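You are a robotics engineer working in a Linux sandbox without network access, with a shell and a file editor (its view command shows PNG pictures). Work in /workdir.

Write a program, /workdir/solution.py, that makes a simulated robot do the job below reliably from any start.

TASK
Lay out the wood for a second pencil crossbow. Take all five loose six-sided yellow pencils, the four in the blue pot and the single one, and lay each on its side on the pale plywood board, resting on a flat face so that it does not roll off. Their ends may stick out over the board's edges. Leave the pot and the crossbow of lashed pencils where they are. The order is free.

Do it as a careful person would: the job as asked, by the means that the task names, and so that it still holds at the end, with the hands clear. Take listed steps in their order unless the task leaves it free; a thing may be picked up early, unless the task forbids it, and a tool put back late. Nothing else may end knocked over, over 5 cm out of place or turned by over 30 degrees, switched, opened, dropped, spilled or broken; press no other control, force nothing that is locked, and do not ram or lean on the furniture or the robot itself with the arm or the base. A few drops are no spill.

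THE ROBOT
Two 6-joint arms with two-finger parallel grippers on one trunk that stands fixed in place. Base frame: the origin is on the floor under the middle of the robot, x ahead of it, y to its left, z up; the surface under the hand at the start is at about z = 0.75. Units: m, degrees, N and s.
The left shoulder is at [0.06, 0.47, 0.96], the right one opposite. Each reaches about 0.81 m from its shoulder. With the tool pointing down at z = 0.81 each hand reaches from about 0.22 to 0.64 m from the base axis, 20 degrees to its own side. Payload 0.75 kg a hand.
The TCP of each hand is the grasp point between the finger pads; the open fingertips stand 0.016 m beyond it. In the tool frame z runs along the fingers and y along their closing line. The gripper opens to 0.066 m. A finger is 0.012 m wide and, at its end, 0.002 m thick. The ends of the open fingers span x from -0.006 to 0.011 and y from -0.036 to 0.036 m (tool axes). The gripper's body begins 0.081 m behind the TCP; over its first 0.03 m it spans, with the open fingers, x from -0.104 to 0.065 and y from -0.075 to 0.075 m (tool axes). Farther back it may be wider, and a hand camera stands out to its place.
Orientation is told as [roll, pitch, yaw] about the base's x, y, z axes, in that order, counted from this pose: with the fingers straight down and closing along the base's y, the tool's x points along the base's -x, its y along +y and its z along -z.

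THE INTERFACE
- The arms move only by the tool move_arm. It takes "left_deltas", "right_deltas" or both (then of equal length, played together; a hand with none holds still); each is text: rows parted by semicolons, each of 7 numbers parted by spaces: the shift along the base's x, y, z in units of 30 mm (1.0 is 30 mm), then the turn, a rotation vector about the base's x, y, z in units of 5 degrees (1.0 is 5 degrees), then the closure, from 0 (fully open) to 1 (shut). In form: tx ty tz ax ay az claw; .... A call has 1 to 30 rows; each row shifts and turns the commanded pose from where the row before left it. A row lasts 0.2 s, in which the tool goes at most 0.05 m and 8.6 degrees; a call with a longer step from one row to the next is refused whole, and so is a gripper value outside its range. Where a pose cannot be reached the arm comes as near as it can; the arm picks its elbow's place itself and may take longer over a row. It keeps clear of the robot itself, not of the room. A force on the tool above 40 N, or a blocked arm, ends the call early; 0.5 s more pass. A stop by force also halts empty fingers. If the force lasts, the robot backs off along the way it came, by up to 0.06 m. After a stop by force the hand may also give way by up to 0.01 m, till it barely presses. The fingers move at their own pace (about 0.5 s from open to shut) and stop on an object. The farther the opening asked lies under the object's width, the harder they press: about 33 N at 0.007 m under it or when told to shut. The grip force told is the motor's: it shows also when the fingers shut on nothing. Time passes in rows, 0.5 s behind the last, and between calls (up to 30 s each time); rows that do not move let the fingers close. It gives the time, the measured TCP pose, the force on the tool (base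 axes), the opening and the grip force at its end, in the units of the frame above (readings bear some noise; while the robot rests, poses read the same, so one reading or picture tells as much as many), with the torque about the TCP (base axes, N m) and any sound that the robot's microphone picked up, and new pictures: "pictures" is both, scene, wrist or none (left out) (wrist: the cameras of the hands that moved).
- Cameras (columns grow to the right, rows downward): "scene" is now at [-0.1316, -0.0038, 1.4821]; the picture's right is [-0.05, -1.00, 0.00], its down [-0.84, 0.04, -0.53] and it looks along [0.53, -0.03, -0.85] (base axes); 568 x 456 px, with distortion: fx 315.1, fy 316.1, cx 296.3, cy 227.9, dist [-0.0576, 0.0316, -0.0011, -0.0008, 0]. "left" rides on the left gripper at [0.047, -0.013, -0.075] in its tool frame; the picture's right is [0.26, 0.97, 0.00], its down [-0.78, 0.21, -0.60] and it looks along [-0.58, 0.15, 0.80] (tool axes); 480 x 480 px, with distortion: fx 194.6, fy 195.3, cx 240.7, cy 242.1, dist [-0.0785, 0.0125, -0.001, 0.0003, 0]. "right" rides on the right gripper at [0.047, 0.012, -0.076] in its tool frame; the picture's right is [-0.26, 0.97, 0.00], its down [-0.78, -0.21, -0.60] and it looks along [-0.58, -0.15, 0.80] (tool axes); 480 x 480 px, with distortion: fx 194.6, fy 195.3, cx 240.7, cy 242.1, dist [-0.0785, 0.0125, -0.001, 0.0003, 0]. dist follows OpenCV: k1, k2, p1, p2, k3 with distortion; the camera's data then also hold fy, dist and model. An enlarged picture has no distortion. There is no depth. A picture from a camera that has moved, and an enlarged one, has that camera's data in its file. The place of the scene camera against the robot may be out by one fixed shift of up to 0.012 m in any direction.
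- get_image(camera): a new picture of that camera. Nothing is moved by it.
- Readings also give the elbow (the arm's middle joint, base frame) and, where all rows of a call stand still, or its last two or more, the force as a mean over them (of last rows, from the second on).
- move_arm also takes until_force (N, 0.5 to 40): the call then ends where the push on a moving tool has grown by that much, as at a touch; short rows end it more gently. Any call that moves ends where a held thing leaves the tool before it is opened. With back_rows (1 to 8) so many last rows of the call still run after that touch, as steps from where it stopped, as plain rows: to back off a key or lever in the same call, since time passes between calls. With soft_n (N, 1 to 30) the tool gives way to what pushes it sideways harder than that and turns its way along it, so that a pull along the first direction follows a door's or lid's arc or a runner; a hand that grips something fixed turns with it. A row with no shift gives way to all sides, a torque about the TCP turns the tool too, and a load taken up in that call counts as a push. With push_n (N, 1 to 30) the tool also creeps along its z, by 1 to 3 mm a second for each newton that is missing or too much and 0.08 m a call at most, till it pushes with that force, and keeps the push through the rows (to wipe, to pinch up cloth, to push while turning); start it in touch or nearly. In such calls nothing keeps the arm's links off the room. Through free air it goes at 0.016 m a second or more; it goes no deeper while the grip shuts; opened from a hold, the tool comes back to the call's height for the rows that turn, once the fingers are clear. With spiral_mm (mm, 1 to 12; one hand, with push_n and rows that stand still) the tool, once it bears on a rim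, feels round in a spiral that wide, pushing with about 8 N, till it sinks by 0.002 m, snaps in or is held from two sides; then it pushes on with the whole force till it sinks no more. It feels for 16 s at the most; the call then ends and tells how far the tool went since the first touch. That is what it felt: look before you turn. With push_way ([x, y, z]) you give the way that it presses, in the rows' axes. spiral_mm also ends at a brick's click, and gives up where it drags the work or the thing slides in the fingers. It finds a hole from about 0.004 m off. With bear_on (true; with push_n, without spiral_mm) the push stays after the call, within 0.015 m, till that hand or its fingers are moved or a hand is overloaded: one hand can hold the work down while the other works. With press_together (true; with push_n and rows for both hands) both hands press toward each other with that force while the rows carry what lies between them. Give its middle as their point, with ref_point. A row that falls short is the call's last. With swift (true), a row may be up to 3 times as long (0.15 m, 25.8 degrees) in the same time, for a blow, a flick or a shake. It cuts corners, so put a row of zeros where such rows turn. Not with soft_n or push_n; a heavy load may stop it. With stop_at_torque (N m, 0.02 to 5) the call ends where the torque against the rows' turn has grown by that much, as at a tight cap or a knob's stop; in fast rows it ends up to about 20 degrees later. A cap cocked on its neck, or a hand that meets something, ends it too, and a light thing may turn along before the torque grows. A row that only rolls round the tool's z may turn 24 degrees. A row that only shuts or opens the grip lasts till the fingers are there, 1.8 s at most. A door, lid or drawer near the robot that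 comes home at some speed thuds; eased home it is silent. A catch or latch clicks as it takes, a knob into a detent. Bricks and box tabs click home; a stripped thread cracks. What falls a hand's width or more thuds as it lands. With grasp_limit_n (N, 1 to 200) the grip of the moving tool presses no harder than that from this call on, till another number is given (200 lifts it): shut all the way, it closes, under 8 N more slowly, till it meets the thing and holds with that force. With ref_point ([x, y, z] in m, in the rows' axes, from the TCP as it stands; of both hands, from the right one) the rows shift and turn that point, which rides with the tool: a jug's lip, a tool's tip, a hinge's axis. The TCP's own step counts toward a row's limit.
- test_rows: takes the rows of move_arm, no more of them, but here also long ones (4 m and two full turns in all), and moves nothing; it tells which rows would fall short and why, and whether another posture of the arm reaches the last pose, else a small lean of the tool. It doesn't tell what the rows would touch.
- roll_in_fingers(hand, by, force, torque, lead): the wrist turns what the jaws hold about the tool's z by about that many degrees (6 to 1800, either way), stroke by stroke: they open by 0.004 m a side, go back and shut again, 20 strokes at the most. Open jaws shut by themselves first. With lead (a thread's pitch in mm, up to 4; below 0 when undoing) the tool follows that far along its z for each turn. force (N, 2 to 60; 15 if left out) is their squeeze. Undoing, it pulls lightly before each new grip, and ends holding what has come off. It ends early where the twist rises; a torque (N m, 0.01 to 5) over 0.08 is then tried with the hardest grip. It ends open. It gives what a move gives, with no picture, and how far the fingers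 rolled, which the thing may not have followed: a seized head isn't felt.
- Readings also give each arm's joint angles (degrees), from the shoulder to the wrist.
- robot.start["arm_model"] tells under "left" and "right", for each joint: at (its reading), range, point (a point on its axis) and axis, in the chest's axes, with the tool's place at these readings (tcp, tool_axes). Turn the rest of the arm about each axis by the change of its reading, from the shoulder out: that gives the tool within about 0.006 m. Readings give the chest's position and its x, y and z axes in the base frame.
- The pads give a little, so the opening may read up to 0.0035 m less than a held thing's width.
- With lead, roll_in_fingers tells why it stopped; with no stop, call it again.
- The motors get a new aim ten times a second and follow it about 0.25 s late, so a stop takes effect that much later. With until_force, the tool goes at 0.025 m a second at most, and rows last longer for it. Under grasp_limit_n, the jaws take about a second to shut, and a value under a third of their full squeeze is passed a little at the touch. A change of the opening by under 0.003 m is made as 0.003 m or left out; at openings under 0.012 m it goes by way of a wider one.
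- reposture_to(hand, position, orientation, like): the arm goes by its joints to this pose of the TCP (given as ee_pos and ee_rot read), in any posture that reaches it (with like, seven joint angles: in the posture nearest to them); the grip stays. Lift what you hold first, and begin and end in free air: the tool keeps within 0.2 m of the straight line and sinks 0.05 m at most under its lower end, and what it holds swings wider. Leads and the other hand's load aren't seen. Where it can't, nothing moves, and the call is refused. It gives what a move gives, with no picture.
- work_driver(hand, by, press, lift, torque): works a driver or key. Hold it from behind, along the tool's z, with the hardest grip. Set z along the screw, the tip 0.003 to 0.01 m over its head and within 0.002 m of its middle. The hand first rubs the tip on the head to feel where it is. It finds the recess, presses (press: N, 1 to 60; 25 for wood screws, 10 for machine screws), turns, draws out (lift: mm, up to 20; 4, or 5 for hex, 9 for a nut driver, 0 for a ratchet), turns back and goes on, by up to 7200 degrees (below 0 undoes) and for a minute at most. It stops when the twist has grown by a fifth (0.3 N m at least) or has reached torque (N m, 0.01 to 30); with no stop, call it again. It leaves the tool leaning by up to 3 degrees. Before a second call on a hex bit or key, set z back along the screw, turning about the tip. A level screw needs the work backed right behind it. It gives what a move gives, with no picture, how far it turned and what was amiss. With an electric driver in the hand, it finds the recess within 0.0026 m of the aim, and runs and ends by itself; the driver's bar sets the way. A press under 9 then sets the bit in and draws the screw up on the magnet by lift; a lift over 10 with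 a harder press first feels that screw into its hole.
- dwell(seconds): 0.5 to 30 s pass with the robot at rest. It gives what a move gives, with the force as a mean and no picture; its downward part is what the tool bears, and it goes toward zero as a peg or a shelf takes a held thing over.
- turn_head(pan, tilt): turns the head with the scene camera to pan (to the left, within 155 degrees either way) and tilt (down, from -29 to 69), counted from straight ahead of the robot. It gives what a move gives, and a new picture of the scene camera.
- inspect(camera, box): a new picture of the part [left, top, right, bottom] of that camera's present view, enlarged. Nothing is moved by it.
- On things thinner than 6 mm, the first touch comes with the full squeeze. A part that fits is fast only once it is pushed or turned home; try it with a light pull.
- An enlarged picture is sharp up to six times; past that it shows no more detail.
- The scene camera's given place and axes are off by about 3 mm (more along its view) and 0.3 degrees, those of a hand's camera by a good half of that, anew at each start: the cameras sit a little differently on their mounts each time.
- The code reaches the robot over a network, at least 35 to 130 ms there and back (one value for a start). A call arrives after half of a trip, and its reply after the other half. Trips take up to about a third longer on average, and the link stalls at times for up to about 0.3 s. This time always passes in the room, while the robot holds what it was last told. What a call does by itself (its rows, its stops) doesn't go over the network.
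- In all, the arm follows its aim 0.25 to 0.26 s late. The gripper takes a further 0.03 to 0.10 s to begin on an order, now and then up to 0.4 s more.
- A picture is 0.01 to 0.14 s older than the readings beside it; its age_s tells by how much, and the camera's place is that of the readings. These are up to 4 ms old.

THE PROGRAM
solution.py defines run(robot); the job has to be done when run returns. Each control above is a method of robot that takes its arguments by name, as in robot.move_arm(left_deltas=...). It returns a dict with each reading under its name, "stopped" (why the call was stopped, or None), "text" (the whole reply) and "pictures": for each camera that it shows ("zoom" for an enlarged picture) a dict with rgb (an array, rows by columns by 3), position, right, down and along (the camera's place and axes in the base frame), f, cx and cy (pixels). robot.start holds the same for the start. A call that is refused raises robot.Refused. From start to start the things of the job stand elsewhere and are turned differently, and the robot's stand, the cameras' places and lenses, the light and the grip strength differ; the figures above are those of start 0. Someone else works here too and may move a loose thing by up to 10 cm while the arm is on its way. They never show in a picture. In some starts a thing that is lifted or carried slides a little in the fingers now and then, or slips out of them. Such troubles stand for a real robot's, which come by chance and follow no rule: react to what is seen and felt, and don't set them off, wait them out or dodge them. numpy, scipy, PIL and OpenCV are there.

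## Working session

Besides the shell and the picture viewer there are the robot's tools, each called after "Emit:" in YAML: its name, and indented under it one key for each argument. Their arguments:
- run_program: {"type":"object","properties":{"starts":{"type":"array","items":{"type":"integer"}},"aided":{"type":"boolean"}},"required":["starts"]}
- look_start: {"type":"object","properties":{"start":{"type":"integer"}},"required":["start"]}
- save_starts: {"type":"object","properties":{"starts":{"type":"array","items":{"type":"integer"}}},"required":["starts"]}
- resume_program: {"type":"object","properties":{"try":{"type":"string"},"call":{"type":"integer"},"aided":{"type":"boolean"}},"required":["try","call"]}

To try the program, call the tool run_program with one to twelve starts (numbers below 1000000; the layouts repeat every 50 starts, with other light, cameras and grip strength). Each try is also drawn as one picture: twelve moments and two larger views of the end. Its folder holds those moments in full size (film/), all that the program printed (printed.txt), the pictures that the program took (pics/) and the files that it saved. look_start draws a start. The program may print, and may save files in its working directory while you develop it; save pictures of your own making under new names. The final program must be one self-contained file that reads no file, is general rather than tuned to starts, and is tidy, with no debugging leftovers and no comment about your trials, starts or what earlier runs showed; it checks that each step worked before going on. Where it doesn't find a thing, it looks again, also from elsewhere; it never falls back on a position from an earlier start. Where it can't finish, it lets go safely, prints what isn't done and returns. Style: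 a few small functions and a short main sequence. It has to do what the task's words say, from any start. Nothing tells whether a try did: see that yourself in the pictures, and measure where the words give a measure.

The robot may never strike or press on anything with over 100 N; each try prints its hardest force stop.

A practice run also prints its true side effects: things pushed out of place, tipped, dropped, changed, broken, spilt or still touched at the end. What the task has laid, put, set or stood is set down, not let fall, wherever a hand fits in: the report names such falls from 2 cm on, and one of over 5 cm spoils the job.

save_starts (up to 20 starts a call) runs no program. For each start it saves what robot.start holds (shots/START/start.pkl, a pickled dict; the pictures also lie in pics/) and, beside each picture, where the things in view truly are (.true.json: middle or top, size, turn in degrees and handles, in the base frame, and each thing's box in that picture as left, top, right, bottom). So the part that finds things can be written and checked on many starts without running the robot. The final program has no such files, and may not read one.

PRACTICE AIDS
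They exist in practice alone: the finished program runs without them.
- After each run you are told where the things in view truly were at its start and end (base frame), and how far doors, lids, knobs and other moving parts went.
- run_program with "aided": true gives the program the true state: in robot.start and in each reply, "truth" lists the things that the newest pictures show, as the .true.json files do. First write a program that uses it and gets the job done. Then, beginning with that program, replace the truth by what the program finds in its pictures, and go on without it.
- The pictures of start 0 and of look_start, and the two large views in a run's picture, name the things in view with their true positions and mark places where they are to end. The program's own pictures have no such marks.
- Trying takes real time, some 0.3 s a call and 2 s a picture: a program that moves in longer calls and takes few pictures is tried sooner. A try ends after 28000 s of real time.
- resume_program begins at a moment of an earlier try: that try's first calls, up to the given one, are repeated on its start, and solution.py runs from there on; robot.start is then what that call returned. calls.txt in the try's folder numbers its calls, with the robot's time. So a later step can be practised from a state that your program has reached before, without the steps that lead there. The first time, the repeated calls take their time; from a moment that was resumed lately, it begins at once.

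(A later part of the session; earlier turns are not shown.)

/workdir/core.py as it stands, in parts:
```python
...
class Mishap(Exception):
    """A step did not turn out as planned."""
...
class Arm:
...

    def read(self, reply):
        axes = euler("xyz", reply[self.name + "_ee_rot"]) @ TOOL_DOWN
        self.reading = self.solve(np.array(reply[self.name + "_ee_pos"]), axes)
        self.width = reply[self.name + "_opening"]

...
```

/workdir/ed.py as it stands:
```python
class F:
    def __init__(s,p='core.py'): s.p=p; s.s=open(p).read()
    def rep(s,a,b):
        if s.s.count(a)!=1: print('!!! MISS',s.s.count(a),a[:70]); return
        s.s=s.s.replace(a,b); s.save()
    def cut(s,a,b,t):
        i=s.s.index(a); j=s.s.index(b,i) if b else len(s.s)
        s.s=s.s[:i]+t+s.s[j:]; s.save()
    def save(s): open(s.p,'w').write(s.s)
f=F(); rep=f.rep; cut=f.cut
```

Emit:
run_program:
  starts: [0,1,3,4]
  aided: true

```text
start 0: the program ran to its end; ended at 196 s after 66 calls; force stops 0; side effects: pencil is still touched; picture: runs/006_start0/film.png
truly, at the start (base frame, m): yellow pencil middle [0.278, -0.227, 0.84], turned -90.0 degrees; plywood board middle [0.288, -0.028, 0.756], turned 159.0 degrees; yellow pencil middle [0.297, -0.192, 0.84], turned -90.0 degrees; yellow pencil middle [0.261, -0.173, 0.84], turned -90.0 degrees; yellow pencil middle [0.243, -0.208, 0.84], turned -90.0 degrees; yellow pencil middle [0.29, 0.25, 0.754], turned -90.0 degrees; knotted rubber band middle [0.467, -0.355, 0.751]; rubber band middle [0.459, 0.109, 0.751]; knotted rubber band middle [0.474, -0.294, 0.751]; pencil pot middle [0.27, -0.2, 0.8], turned -90.0 degrees; white plastic dart middle [0.563, -0.32, 0.751], turned -90.0 degrees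; pen barrel middle [0.599, -0.318, 0.754], turned 93.0 degrees; clothes peg lever middle [0.514, -0.628, 0.759], turned to -0.0 degrees (shut 0.0, open 19.0); clothes peg middle [0.522, -0.625, 0.759], turned -90.0 degrees; clothes peg middle [0.542, -0.63, 0.759], turned -90.0 degrees; clothes peg lever middle [0.551, -0.627, 0.759], turned to -0.0 degrees (shut 0.0, open 19.0)
truly, at the end (base frame, m): yellow pencil middle [0.278, -0.227, 0.84], turned -90.0 degrees; plywood board middle [0.288, -0.028, 0.756], turned 159.0 degrees; yellow pencil middle [0.297, -0.192, 0.84], turned -90.0 degrees; yellow pencil middle [0.261, -0.173, 0.84], turned -90.0 degrees; yellow pencil middle [0.243, -0.208, 0.84], turned -90.0 degrees; yellow pencil middle [0.29, 0.251, 0.754], turned -91.0 degrees; spare plastic dart middle [0.468, 0.333, 0.756], turned -88.0 degrees; spare plastic dart middle [0.483, 0.333, 0.756], turned -89.0 degrees; red dart tray middle [0.49, 0.33, 0.758], turned -90.0 degrees; spare plastic dart middle [0.498, 0.324, 0.756], turned -90.0 degrees; rubber band middle [0.459, 0.109, 0.751]; spare plastic dart middle [0.512, 0.331, 0.756], turned -91.0 degrees; red target paddle middle [0.609, 0.374, 0.807], turned to -0.0 degrees (shut 0.0, open 92.0); rubber band middle [0.632, 0.1, 0.751]; blue target paddle middle [0.675, 0.374, 0.807], turned to -0.0 degrees (shut 0.0, open 92.0); knotted rubber band middle [0.467, -0.355, 0.751]
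truly, parts that move: clothes peg lever turns from 0 (shut) to 19 (open) degrees: -0 at the start, -0 to -0 on the way, -0 at the end; clothes peg lever turns from 0 (shut) to 19 (open) degrees: -0 at the start, -0 to -0 on the way, -0 at the end; red target paddle turns from 0 (shut) to 92 (open) degrees: -0 at the start, -0 to -0 on the way, -0 at the end; clothes peg lever turns from 0 (shut) to 19 (open) degrees: -0 at the start, -0 to -0 on the way, -0 at the end; lamp head turns from -50 (shut) to 25 (open) degrees: 0 at the start, 0 to 0 on the way, 0 at the end; blue target paddle turns from 0 (shut) to 92 (open) degrees: -0 at the start, -0 to -0 on the way, -0 at the end
!!! Traceback (most recent call last):
AttributeError: 'Arm' object has no attribute 'check_hold'
real 152 sim 195.5

start 1: the program ran to its end; ended at 198 s after 65 calls; force stops 0; side effects: pencil is still touched; picture: runs/006_start1/film.png
truly, at the start (base frame, m): yellow pencil middle [0.328, -0.227, 0.84], turned -90.0 degrees; plywood board middle [0.342, 0.104, 0.756], turned -72.0 degrees; yellow pencil middle [0.347, -0.192, 0.84], turned -90.0 degrees; yellow pencil middle [0.311, -0.173, 0.84], turned -90.0 degrees; yellow pencil middle [0.293, -0.208, 0.84], turned -90.0 degrees; yellow pencil middle [0.34, 0.25, 0.754], turned -90.0 degrees; pencil pot middle [0.32, -0.2, 0.8], turned -90.0 degrees; rubber band middle [0.509, 0.109, 0.751]; knotted rubber band middle [0.524, -0.294, 0.751]; knotted rubber band middle [0.517, -0.355, 0.751]; spare plastic dart middle [0.518, 0.333, 0.756], turned -88.0 degrees; white plastic dart middle [0.613, -0.32, 0.751], turned -90.0 degrees; spare plastic dart middle [0.533, 0.333, 0.756], turned -89.0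 degrees; spare plastic dart middle [0.548, 0.324, 0.756], turned -90.0 degrees; red dart tray middle [0.54, 0.33, 0.758], turned -90.0 degrees; spare plastic dart middle [0.562, 0.331, 0.756], turned -91.0 degrees
truly, at the end (base frame, m): yellow pencil middle [0.328, -0.227, 0.84], turned -90.0 degrees; plywood board middle [0.342, 0.104, 0.756], turned -72.0 degrees; yellow pencil middle [0.347, -0.192, 0.84], turned -90.0 degrees; yellow pencil middle [0.311, -0.173, 0.84], turned -90.0 degrees; yellow pencil middle [0.293, -0.208, 0.84], turned -90.0 degrees; yellow pencil middle [0.34, 0.249, 0.754], turned -90.0 degrees; spare plastic dart middle [0.518, 0.333, 0.756], turned -88.0 degrees; spare plastic dart middle [0.533, 0.333, 0.756], turned -89.0 degrees; red dart tray middle [0.54, 0.33, 0.758], turned -90.0 degrees; rubber band middle [0.509, 0.109, 0.751]; spare plastic dart middle [0.548, 0.324, 0.756], turned -90.0 degrees; spare plastic dart middle [0.562, 0.331, 0.756], turned -91.0 degrees; red target paddle middle [0.659, 0.374, 0.807], turned to -0.0 degrees (shut 0.0, open 92.0); rubber band middle [0.682, 0.1, 0.751]; pencil pot middle [0.32, -0.2, 0.8], turned -90.0 degrees; knotted rubber band middle [0.517, -0.355, 0.751]
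truly, parts that move: red target paddle turns from 0 (shut) to 92 (open) degrees: -0 at the start, -0 to -0 on the way, -0 at the end; clothes peg lever turns from 0 (shut) to 19 (open) degrees: -0 at the start, -0 to -0 on the way, -0 at the end; blue target paddle turns from 0 (shut) to 92 (open) degrees: -0 at the start, -0 to -0 on the way, -0 at the end; lamp head turns from -50 (shut) to 25 (open) degrees: 0 at the start, 0 to 0 on the way, 0 at the end
!!! Traceback (most recent call last):
AttributeError: 'Arm' object has no attribute 'check_hold'
real 147 sim 198.5

start 3: the program ran to its end; ended at 192 s after 65 calls; force stops 0; side effects: pencil is still touched; picture: runs/006_start3/film.png
truly, at the start (base frame, m): yellow pencil middle [0.278, -0.227, 0.84], turned -90.0 degrees; plywood board middle [0.343, -0.012, 0.756], turned -59.0 degrees; yellow pencil middle [0.297, -0.192, 0.84], turned -90.0 degrees; yellow pencil middle [0.261, -0.173, 0.84], turned -90.0 degrees; yellow pencil middle [0.243, -0.208, 0.84], turned -90.0 degrees; yellow pencil middle [0.29, 0.25, 0.754], turned -90.0 degrees; knotted rubber band middle [0.474, -0.294, 0.751]; knotted rubber band middle [0.467, -0.355, 0.751]; pencil pot middle [0.27, -0.2, 0.8], turned -90.0 degrees; white plastic dart middle [0.563, -0.32, 0.751], turned -90.0 degrees; pen barrel middle [0.599, -0.318, 0.754], turned 93.0 degrees; lamp head middle [0.678, -0.306, 1.219], turned to 0.0 degrees (shut -50.0, open 25.0); rubber band middle [0.459, 0.109, 0.751]; rubber band middle [0.686, -0.172, 0.752]; lamp arm middle [0.828, -0.307, 1.075], turned to 0.0 degrees (shut -25.0, open 35.0); clothes peg lever middle [0.514, -0.628, 0.759], turned to -0.0 degrees (shut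 0.0, open 19.0)
truly, at the end (base frame, m): yellow pencil middle [0.278, -0.227, 0.84], turned -90.0 degrees; plywood board middle [0.343, -0.012, 0.756], turned -59.0 degrees; yellow pencil middle [0.297, -0.192, 0.84], turned -90.0 degrees; yellow pencil middle [0.261, -0.173, 0.84], turned -90.0 degrees; yellow pencil middle [0.243, -0.208, 0.84], turned -90.0 degrees; yellow pencil middle [0.291, 0.251, 0.754], turned -90.0 degrees; spare plastic dart middle [0.468, 0.333, 0.756], turned -88.0 degrees; spare plastic dart middle [0.483, 0.333, 0.756], turned -89.0 degrees; red dart tray middle [0.49, 0.33, 0.758], turned -90.0 degrees; spare plastic dart middle [0.498, 0.324, 0.756], turned -90.0 degrees; rubber band middle [0.459, 0.109, 0.751]; spare plastic dart middle [0.512, 0.331, 0.756], turned -91.0 degrees; red target paddle middle [0.609, 0.374, 0.807], turned to -0.0 degrees (shut 0.0, open 92.0); rubber band middle [0.632, 0.1, 0.751]; blue target paddle middle [0.675, 0.374, 0.807], turned to -0.0 degrees (shut 0.0, open 92.0); knotted rubber band middle [0.467, -0.355, 0.751]
truly, parts that move: lamp head turns from -50 (shut) to 25 (open) degrees: 0 at the start, 0 to 0 on the way, 0 at the end; lamp arm turns from -25 (shut) to 35 (open) degrees: 0 at the start, 0 to 0 on the way, 0 at the end; clothes peg lever turns from 0 (shut) to 19 (open) degrees: -0 at the start, -0 to -0 on the way, -0 at the end; red target paddle turns from 0 (shut) to 92 (open) degrees: -0 at the start, -0 to -0 on the way, -0 at the end; clothes peg lever turns from 0 (shut) to 19 (open) degrees: -0 at the start, -0 to -0 on the way, -0 at the end; clothes peg lever turns from 0 (shut) to 19 (open) degrees: -0 at the start, -0 to -0 on the way, -0 at the end; clothes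 peg lever turns from 0 (shut) to 19 (open) degrees: -0 at the start, -0 to -0 on the way, -0 at the end; blue target paddle turns from 0 (shut) to 92 (open) degrees: -0 at the start, -0 to -0 on the way, -0 at the end
!!! Traceback (most recent call last):
AttributeError: 'Arm' object has no attribute 'check_hold'
real 145 sim 192.2

start 4: the program ran to its end; ended at 252 s after 88 calls; force stops 1, the hardest at 40 N; side effects: pencil is still touched; picture: runs/006_start4/film.png
truly, at the start (base frame, m): yellow pencil middle [0.378, -0.227, 0.84], turned -90.0 degrees; plywood board middle [0.318, 0.128, 0.756], turned 143.0 degrees; yellow pencil middle [0.397, -0.192, 0.84], turned -90.0 degrees; yellow pencil middle [0.361, -0.173, 0.84], turned -90.0 degrees; yellow pencil middle [0.343, -0.208, 0.84], turned -90.0 degrees; yellow pencil middle [0.39, 0.25, 0.754], turned -90.0 degrees; pencil pot middle [0.37, -0.2, 0.8], turned -90.0 degrees; knotted rubber band middle [0.574, -0.294, 0.751]; knotted rubber band middle [0.567, -0.355, 0.751]; rubber band middle [0.559, 0.109, 0.751]; white plastic dart middle [0.663, -0.32, 0.751], turned -90.0 degrees; pen barrel middle [0.699, -0.318, 0.754], turned 93.0 degrees; spare plastic dart middle [0.568, 0.333, 0.756], turned -88.0 degrees; spare plastic dart middle [0.583, 0.333, 0.756], turned -89.0 degrees; red dart tray middle [0.59, 0.33, 0.758], turned -90.0 degrees; spare plastic dart middle [0.598, 0.324, 0.756], turned -90.0 degrees
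truly, at the end (base frame, m): yellow pencil middle [0.379, -0.227, 0.84], turned -90.0 degrees; plywood board middle [0.318, 0.128, 0.756], turned 143.0 degrees; yellow pencil middle [0.396, -0.192, 0.84], turned -89.0 degrees; yellow pencil middle [0.36, -0.173, 0.84], turned -90.0 degrees; yellow pencil middle [0.342, -0.208, 0.84], turned -106.0 degrees; yellow pencil middle [0.391, 0.249, 0.754], turned -90.0 degrees; pencil pot middle [0.369, -0.2, 0.8], turned -89.0 degrees; knotted rubber band middle [0.574, -0.294, 0.751]; knotted rubber band middle [0.567, -0.355, 0.751]; white plastic dart middle [0.663, -0.32, 0.751], turned -90.0 degrees; pen barrel middle [0.699, -0.318, 0.754], turned 93.0 degrees; spare plastic dart middle [0.568, 0.333, 0.756], turned -88.0 degrees; rubber band middle [0.559, 0.109, 0.751]; spare plastic dart middle [0.583, 0.333, 0.756], turned -89.0 degrees; red dart tray middle [0.59, 0.33, 0.758], turned -90.0 degrees; spare plastic dart middle [0.598, 0.324, 0.756], turned -90.0 degrees
truly, parts that move: red target paddle turns from 0 (shut) to 92 (open) degrees: -0 at the start, -0 to -0 on the way, -0 at the end; lamp head turns from -50 (shut) to 25 (open) degrees: 0 at the start, 0 to 0 on the way, 0 at the end; blue target paddle turns from 0 (shut) to 92 (open) degrees: -0 at the start, -0 to -0 on the way, -0 at the end
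!!! [199s #67] the left arm stopped: stopped in row 1 (left hand): the force on the tool passed its limit at 40 N (the readings are from after the sto
!!! Traceback (most recent call last):
AttributeError: 'Arm' object has no attribute 'check_hold'
real 189 sim 251.5
```

```bash
cd /workdir && python3 - <<'E'
from ed import *
rep('''    def read(self, reply):''','''    def check_hold(self):
        if not self.holding:
            raise Mishap(f"the {self.name} hand does not hold a pencil")

    def read(self, reply):''')
E
cut -c1-220 runs/006_start4/log.txt | head -50; for s in 0 1 3; do grep -A2 calib runs/006_start$s/log.txt; grep 'lean\|choose\|settle' runs/006_start$s/log.txt; done; sed -n 64,69p runs/006_start4/calls.txt | cut -c1-250
```

```text
[132s #42] calib 
   left [-1.87 -0.33 -0.16  4.38  0.28 -2.75] [2.1 0.  0.2] [-0.26 -0.02  0.  ] 
   right [ 0.46  0.54 -0.14 -2.29 -0.69 -2.69] [-2.1 -0.5 -0. ] [-0.23 -0.04 -0.01] [ 9.7 -0.  -5.5] [-0.28 -0.22  0.47] cpu 1.9
[154s #50] scan cpu 0.6 
   [ 0.401 -0.194  0.839] lean 14.0 err [ 3.9 -1.8 -1.1] tilt 12 
   [ 0.381 -0.228  0.839] lean 13.9 err [ 2.8 -1.4 -1.1] tilt 12 
   [ 0.365 -0.177  0.839] lean 14.7 err [ 3.9 -4.  -1.4] tilt 12 
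   [ 0.347 -0.21   0.839] lean 13.2 err [ 4.  -2.2 -0.8] tilt 12
[154s #50] survey [  0.322   0.127 143.86 ] [ 0.375 -0.2  ] board err [ 3.9 -1.4] 0.9 pot err [ 4.6 -0.5] potted 4 strays [array([0.384, 0.245, 0.766])] laid []
[184s #59] scan cpu 0.5 
   [0.395 0.249 0.754] lean 90.0 err [ 5.3 -0.7  0.2] tilt 90
[184s #59] choose left [0.395 0.249 0.754] q [ 33.  30. 108.   0.  42.  34.] held [ 2.   0.  11.2] [1. 0. 0.] cost 1.79 row 90 cpu 0.5
[198s #66]    settle off [0.2 0.2 2. ] F [-16.3, 13.8, 20.3] w 0.0253 q [ 33.  30. 108.   0.  42.  34.]
[199s #67] STOPPED stopped in row 1 (left hand): the force on the tool passed its limit at 40 N (the readings are from after the stop); the commanded pose is now the measured one
!!! [199s #67] the left arm stopped: stopped in row 1 (left hand): the force on the tool passed its limit at 40 N (the readings are from after the stop); the commanded pose is now the measured one
[228s #79] scan cpu 0.7 
   [ 0.401 -0.194  0.839] lean 13.8 err [ 3.7 -1.7 -1. ] tilt 12 
   [ 0.365 -0.177  0.839] lean 14.6 err [ 3.9 -3.6 -1.3] tilt 12 
   [ 0.381 -0.228  0.839] lean 13.7 err [ 3.  -1.3 -1. ] tilt 12 
   [ 0.347 -0.21   0.839] lean 13.1 err [ 3.9 -2.1 -0.8] tilt 12
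[228s #79] survey [  0.322   0.127 143.849] [ 0.375 -0.2  ] board err [ 3.9 -1.4] 0.8 pot err [ 4.5 -0.4] potted 4 strays [array([0.386, 0.244, 0.766])] laid []
[228s #79] choose right [ 0.347 -0.21   0.839] q [ 15.  22. 147. 119.  76.  -2.] held [-51.1   0.   23.7] [ 0.97  0.   -0.26] cost 2.65 row 90 cpu 1.0
[250s #87]    settle off [-1.   0.5 -1.9] F [7.3, 2.9, -13.0] w 0.0245 q [ 15.  22. 147. 119.  76.  -2.]
!!! Traceback (most recent call last):
  File "solution.py", line 950, in run
    try: _run(_Spy(robot))
         ~~~~^^^^^^^^^^^^^
  File "solution.py", line 887, in run
    job.attempt(job.lay_next)
    ~~~~~~~~~~~^^^^^^^^^^^^^^
  File "solution.py", line 876, in attempt
    step()
    ~~~~^^
  File "solution.py", line 862, in lay_next
    self.pick(*self.choose(self.next_pencils()))
    ~~~~~~~~~^^^^^^^^^^^^^^^^^^^^^^^^^^^^^^^^^^^
  File "solution.py", line 831, in pick
    arm.check_hold()
    ^^^^^^^^^^^^^^
AttributeError: 'Arm' object has no attribute 'check_hold'

[134s #42] calib 
   left [-1.48 -0.32  0.39  2.46  1.51  2.43] [ 0.9 -0.5 -2.8] [-0.36 -0.12 -0.  ] 
   right [ 0.09 -0.35  0.29  0.01 -0.21 -0.53] [ 0.7 -0.2 -0.6] [0.02 0.09 0.  ] [-3.  -1.6  2.2] [-0.01  0.12  0.63] cpu 1.9
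   [ 0.278 -0.225  0.839] lean 12.7 err [-0.4  1.7 -0.7] tilt 12 
   [ 0.296 -0.191  0.839] lean 12.9 err [-1.2  0.6 -0.7] tilt 12 
   [ 0.261 -0.174  0.839] lean 13.5 err [-0.4 -1.2 -0.9] tilt 12 
   [ 0.244 -0.208  0.839] lean 14.3 err [ 1.3  0.3 -1.2] tilt 12
   [0.288 0.252 0.753] lean 88.6 err [-2.1  1.8 -0.9] tilt 90
[183s #59] choose left [0.288 0.252 0.753] q [ 37.  25. 119.  -1.  35.  39.] held [62.   0.   9.5] [-1.  0.  0.] cost 3.21 row 0 cpu 0.5
[194s #65]    settle off [ 0.8 -0.5  2.2] F [0.0, -0.7, 20.0] w 0.0246 q [ 37.  25. 119.  -1.  35.  39.]
    self.pick(*self.choose(self.next_pencils()))
[135s #43] calib 
   left [-0.14 -0.45  0.92  0.13  0.31 -0.96] [-0.  -0.7 -3. ] [ 0.14 -0.05  0.01] 
   right [ 0.53 -0.09 -0.23 -0.78  0.83 -0.89] [ 0.2  1.7 -1.8] [ 0.17 -0.06 -0.02] [-6.4  0.5 -0.5] [-0.29  0.63 -0.17] cpu 1.8
   [ 0.325 -0.225  0.839] lean 13.0 err [-3.1  1.8 -0.7] tilt 12 
   [ 0.292 -0.207  0.839] lean 14.0 err [-1.5  1.1 -1.1] tilt 12 
   [ 0.343 -0.192  0.839] lean 13.0 err [-3.6  0.4 -0.7] tilt 12 
   [ 0.309 -0.173  0.839] lean 12.6 err [-2.1  0.3 -0.6] tilt 12
   [0.338 0.251 0.755] lean 89.8 err [-2.   0.6  0.5] tilt 90
[188s #61] choose left [0.338 0.251 0.755] q [ 38.  25. 119.  -0.  36.  38.] held [ 2.   0.  11.1] [-1.  0.  0.] cost 1.88 row 0 cpu 0.5
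[198s #64]    settle off [-0.  -0.7  0.4] F [1.9, -2.4, 6.0] w 0.0241 q [ 38.  25. 119.  -0.  36.  38.]
    self.pick(*self.choose(self.next_pencils()))
[126s #40] calib 
   left [-1.44 -0.02 -0.26  2.95  1.53  0.51] [ 2.5 -0.5 -3.1] [-0.18 -0.08 -0.  ] 
   right [ 1.29  0.22 -0.16 -2.59 -1.6   0.87] [-1.8 -1.3 -1.3] [-0.27 -0.23  0.01] [ 7.4  6.3 -6.4] [-0.22  0.02  0.45] cpu 1.5
   [ 0.263 -0.173  0.839] lean 12.6 err [ 2.5 -0.3 -0.6] tilt 12 
   [ 0.284 -0.228  0.84 ] lean 11.5 err [ 5.8 -1.3 -0.2] tilt 12 
   [ 0.247 -0.208  0.839] lean 12.7 err [ 3.9 -0.5 -0.6] tilt 12 
   [ 0.299 -0.192  0.839] lean 13.5 err [ 1.9  0.3 -0.9] tilt 12 
   [ 0.33  -0.251  0.741] lean 12.0 err [ 52.2 -23.9 -99. ] tilt 12
   [0.29  0.251 0.754] lean 88.9 err [ 0.5  0.5 -0. ] tilt 90
[177s #57] choose left [0.29  0.251 0.754] q [  38.   25.  119.   -1.   35. -141.] held [-58.   -0.    9.5] [1. 0. 0.] cost 2.98 row 0 cpu 0.5
[191s #64]    settle off [ 1.  -0.7  1.9] F [3.8, -2.1, 19.8] w 0.0241 q [  38.   25.  119.   -1.   35. -141.]
    self.pick(*self.choose(self.next_pencils()))
64 196.0 s move_arm
65 196.9 s move_arm
66 197.7 s move_arm
67 198.7 s move_arm
68 199.5 s move_arm
69 200.9 s move_arm
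```

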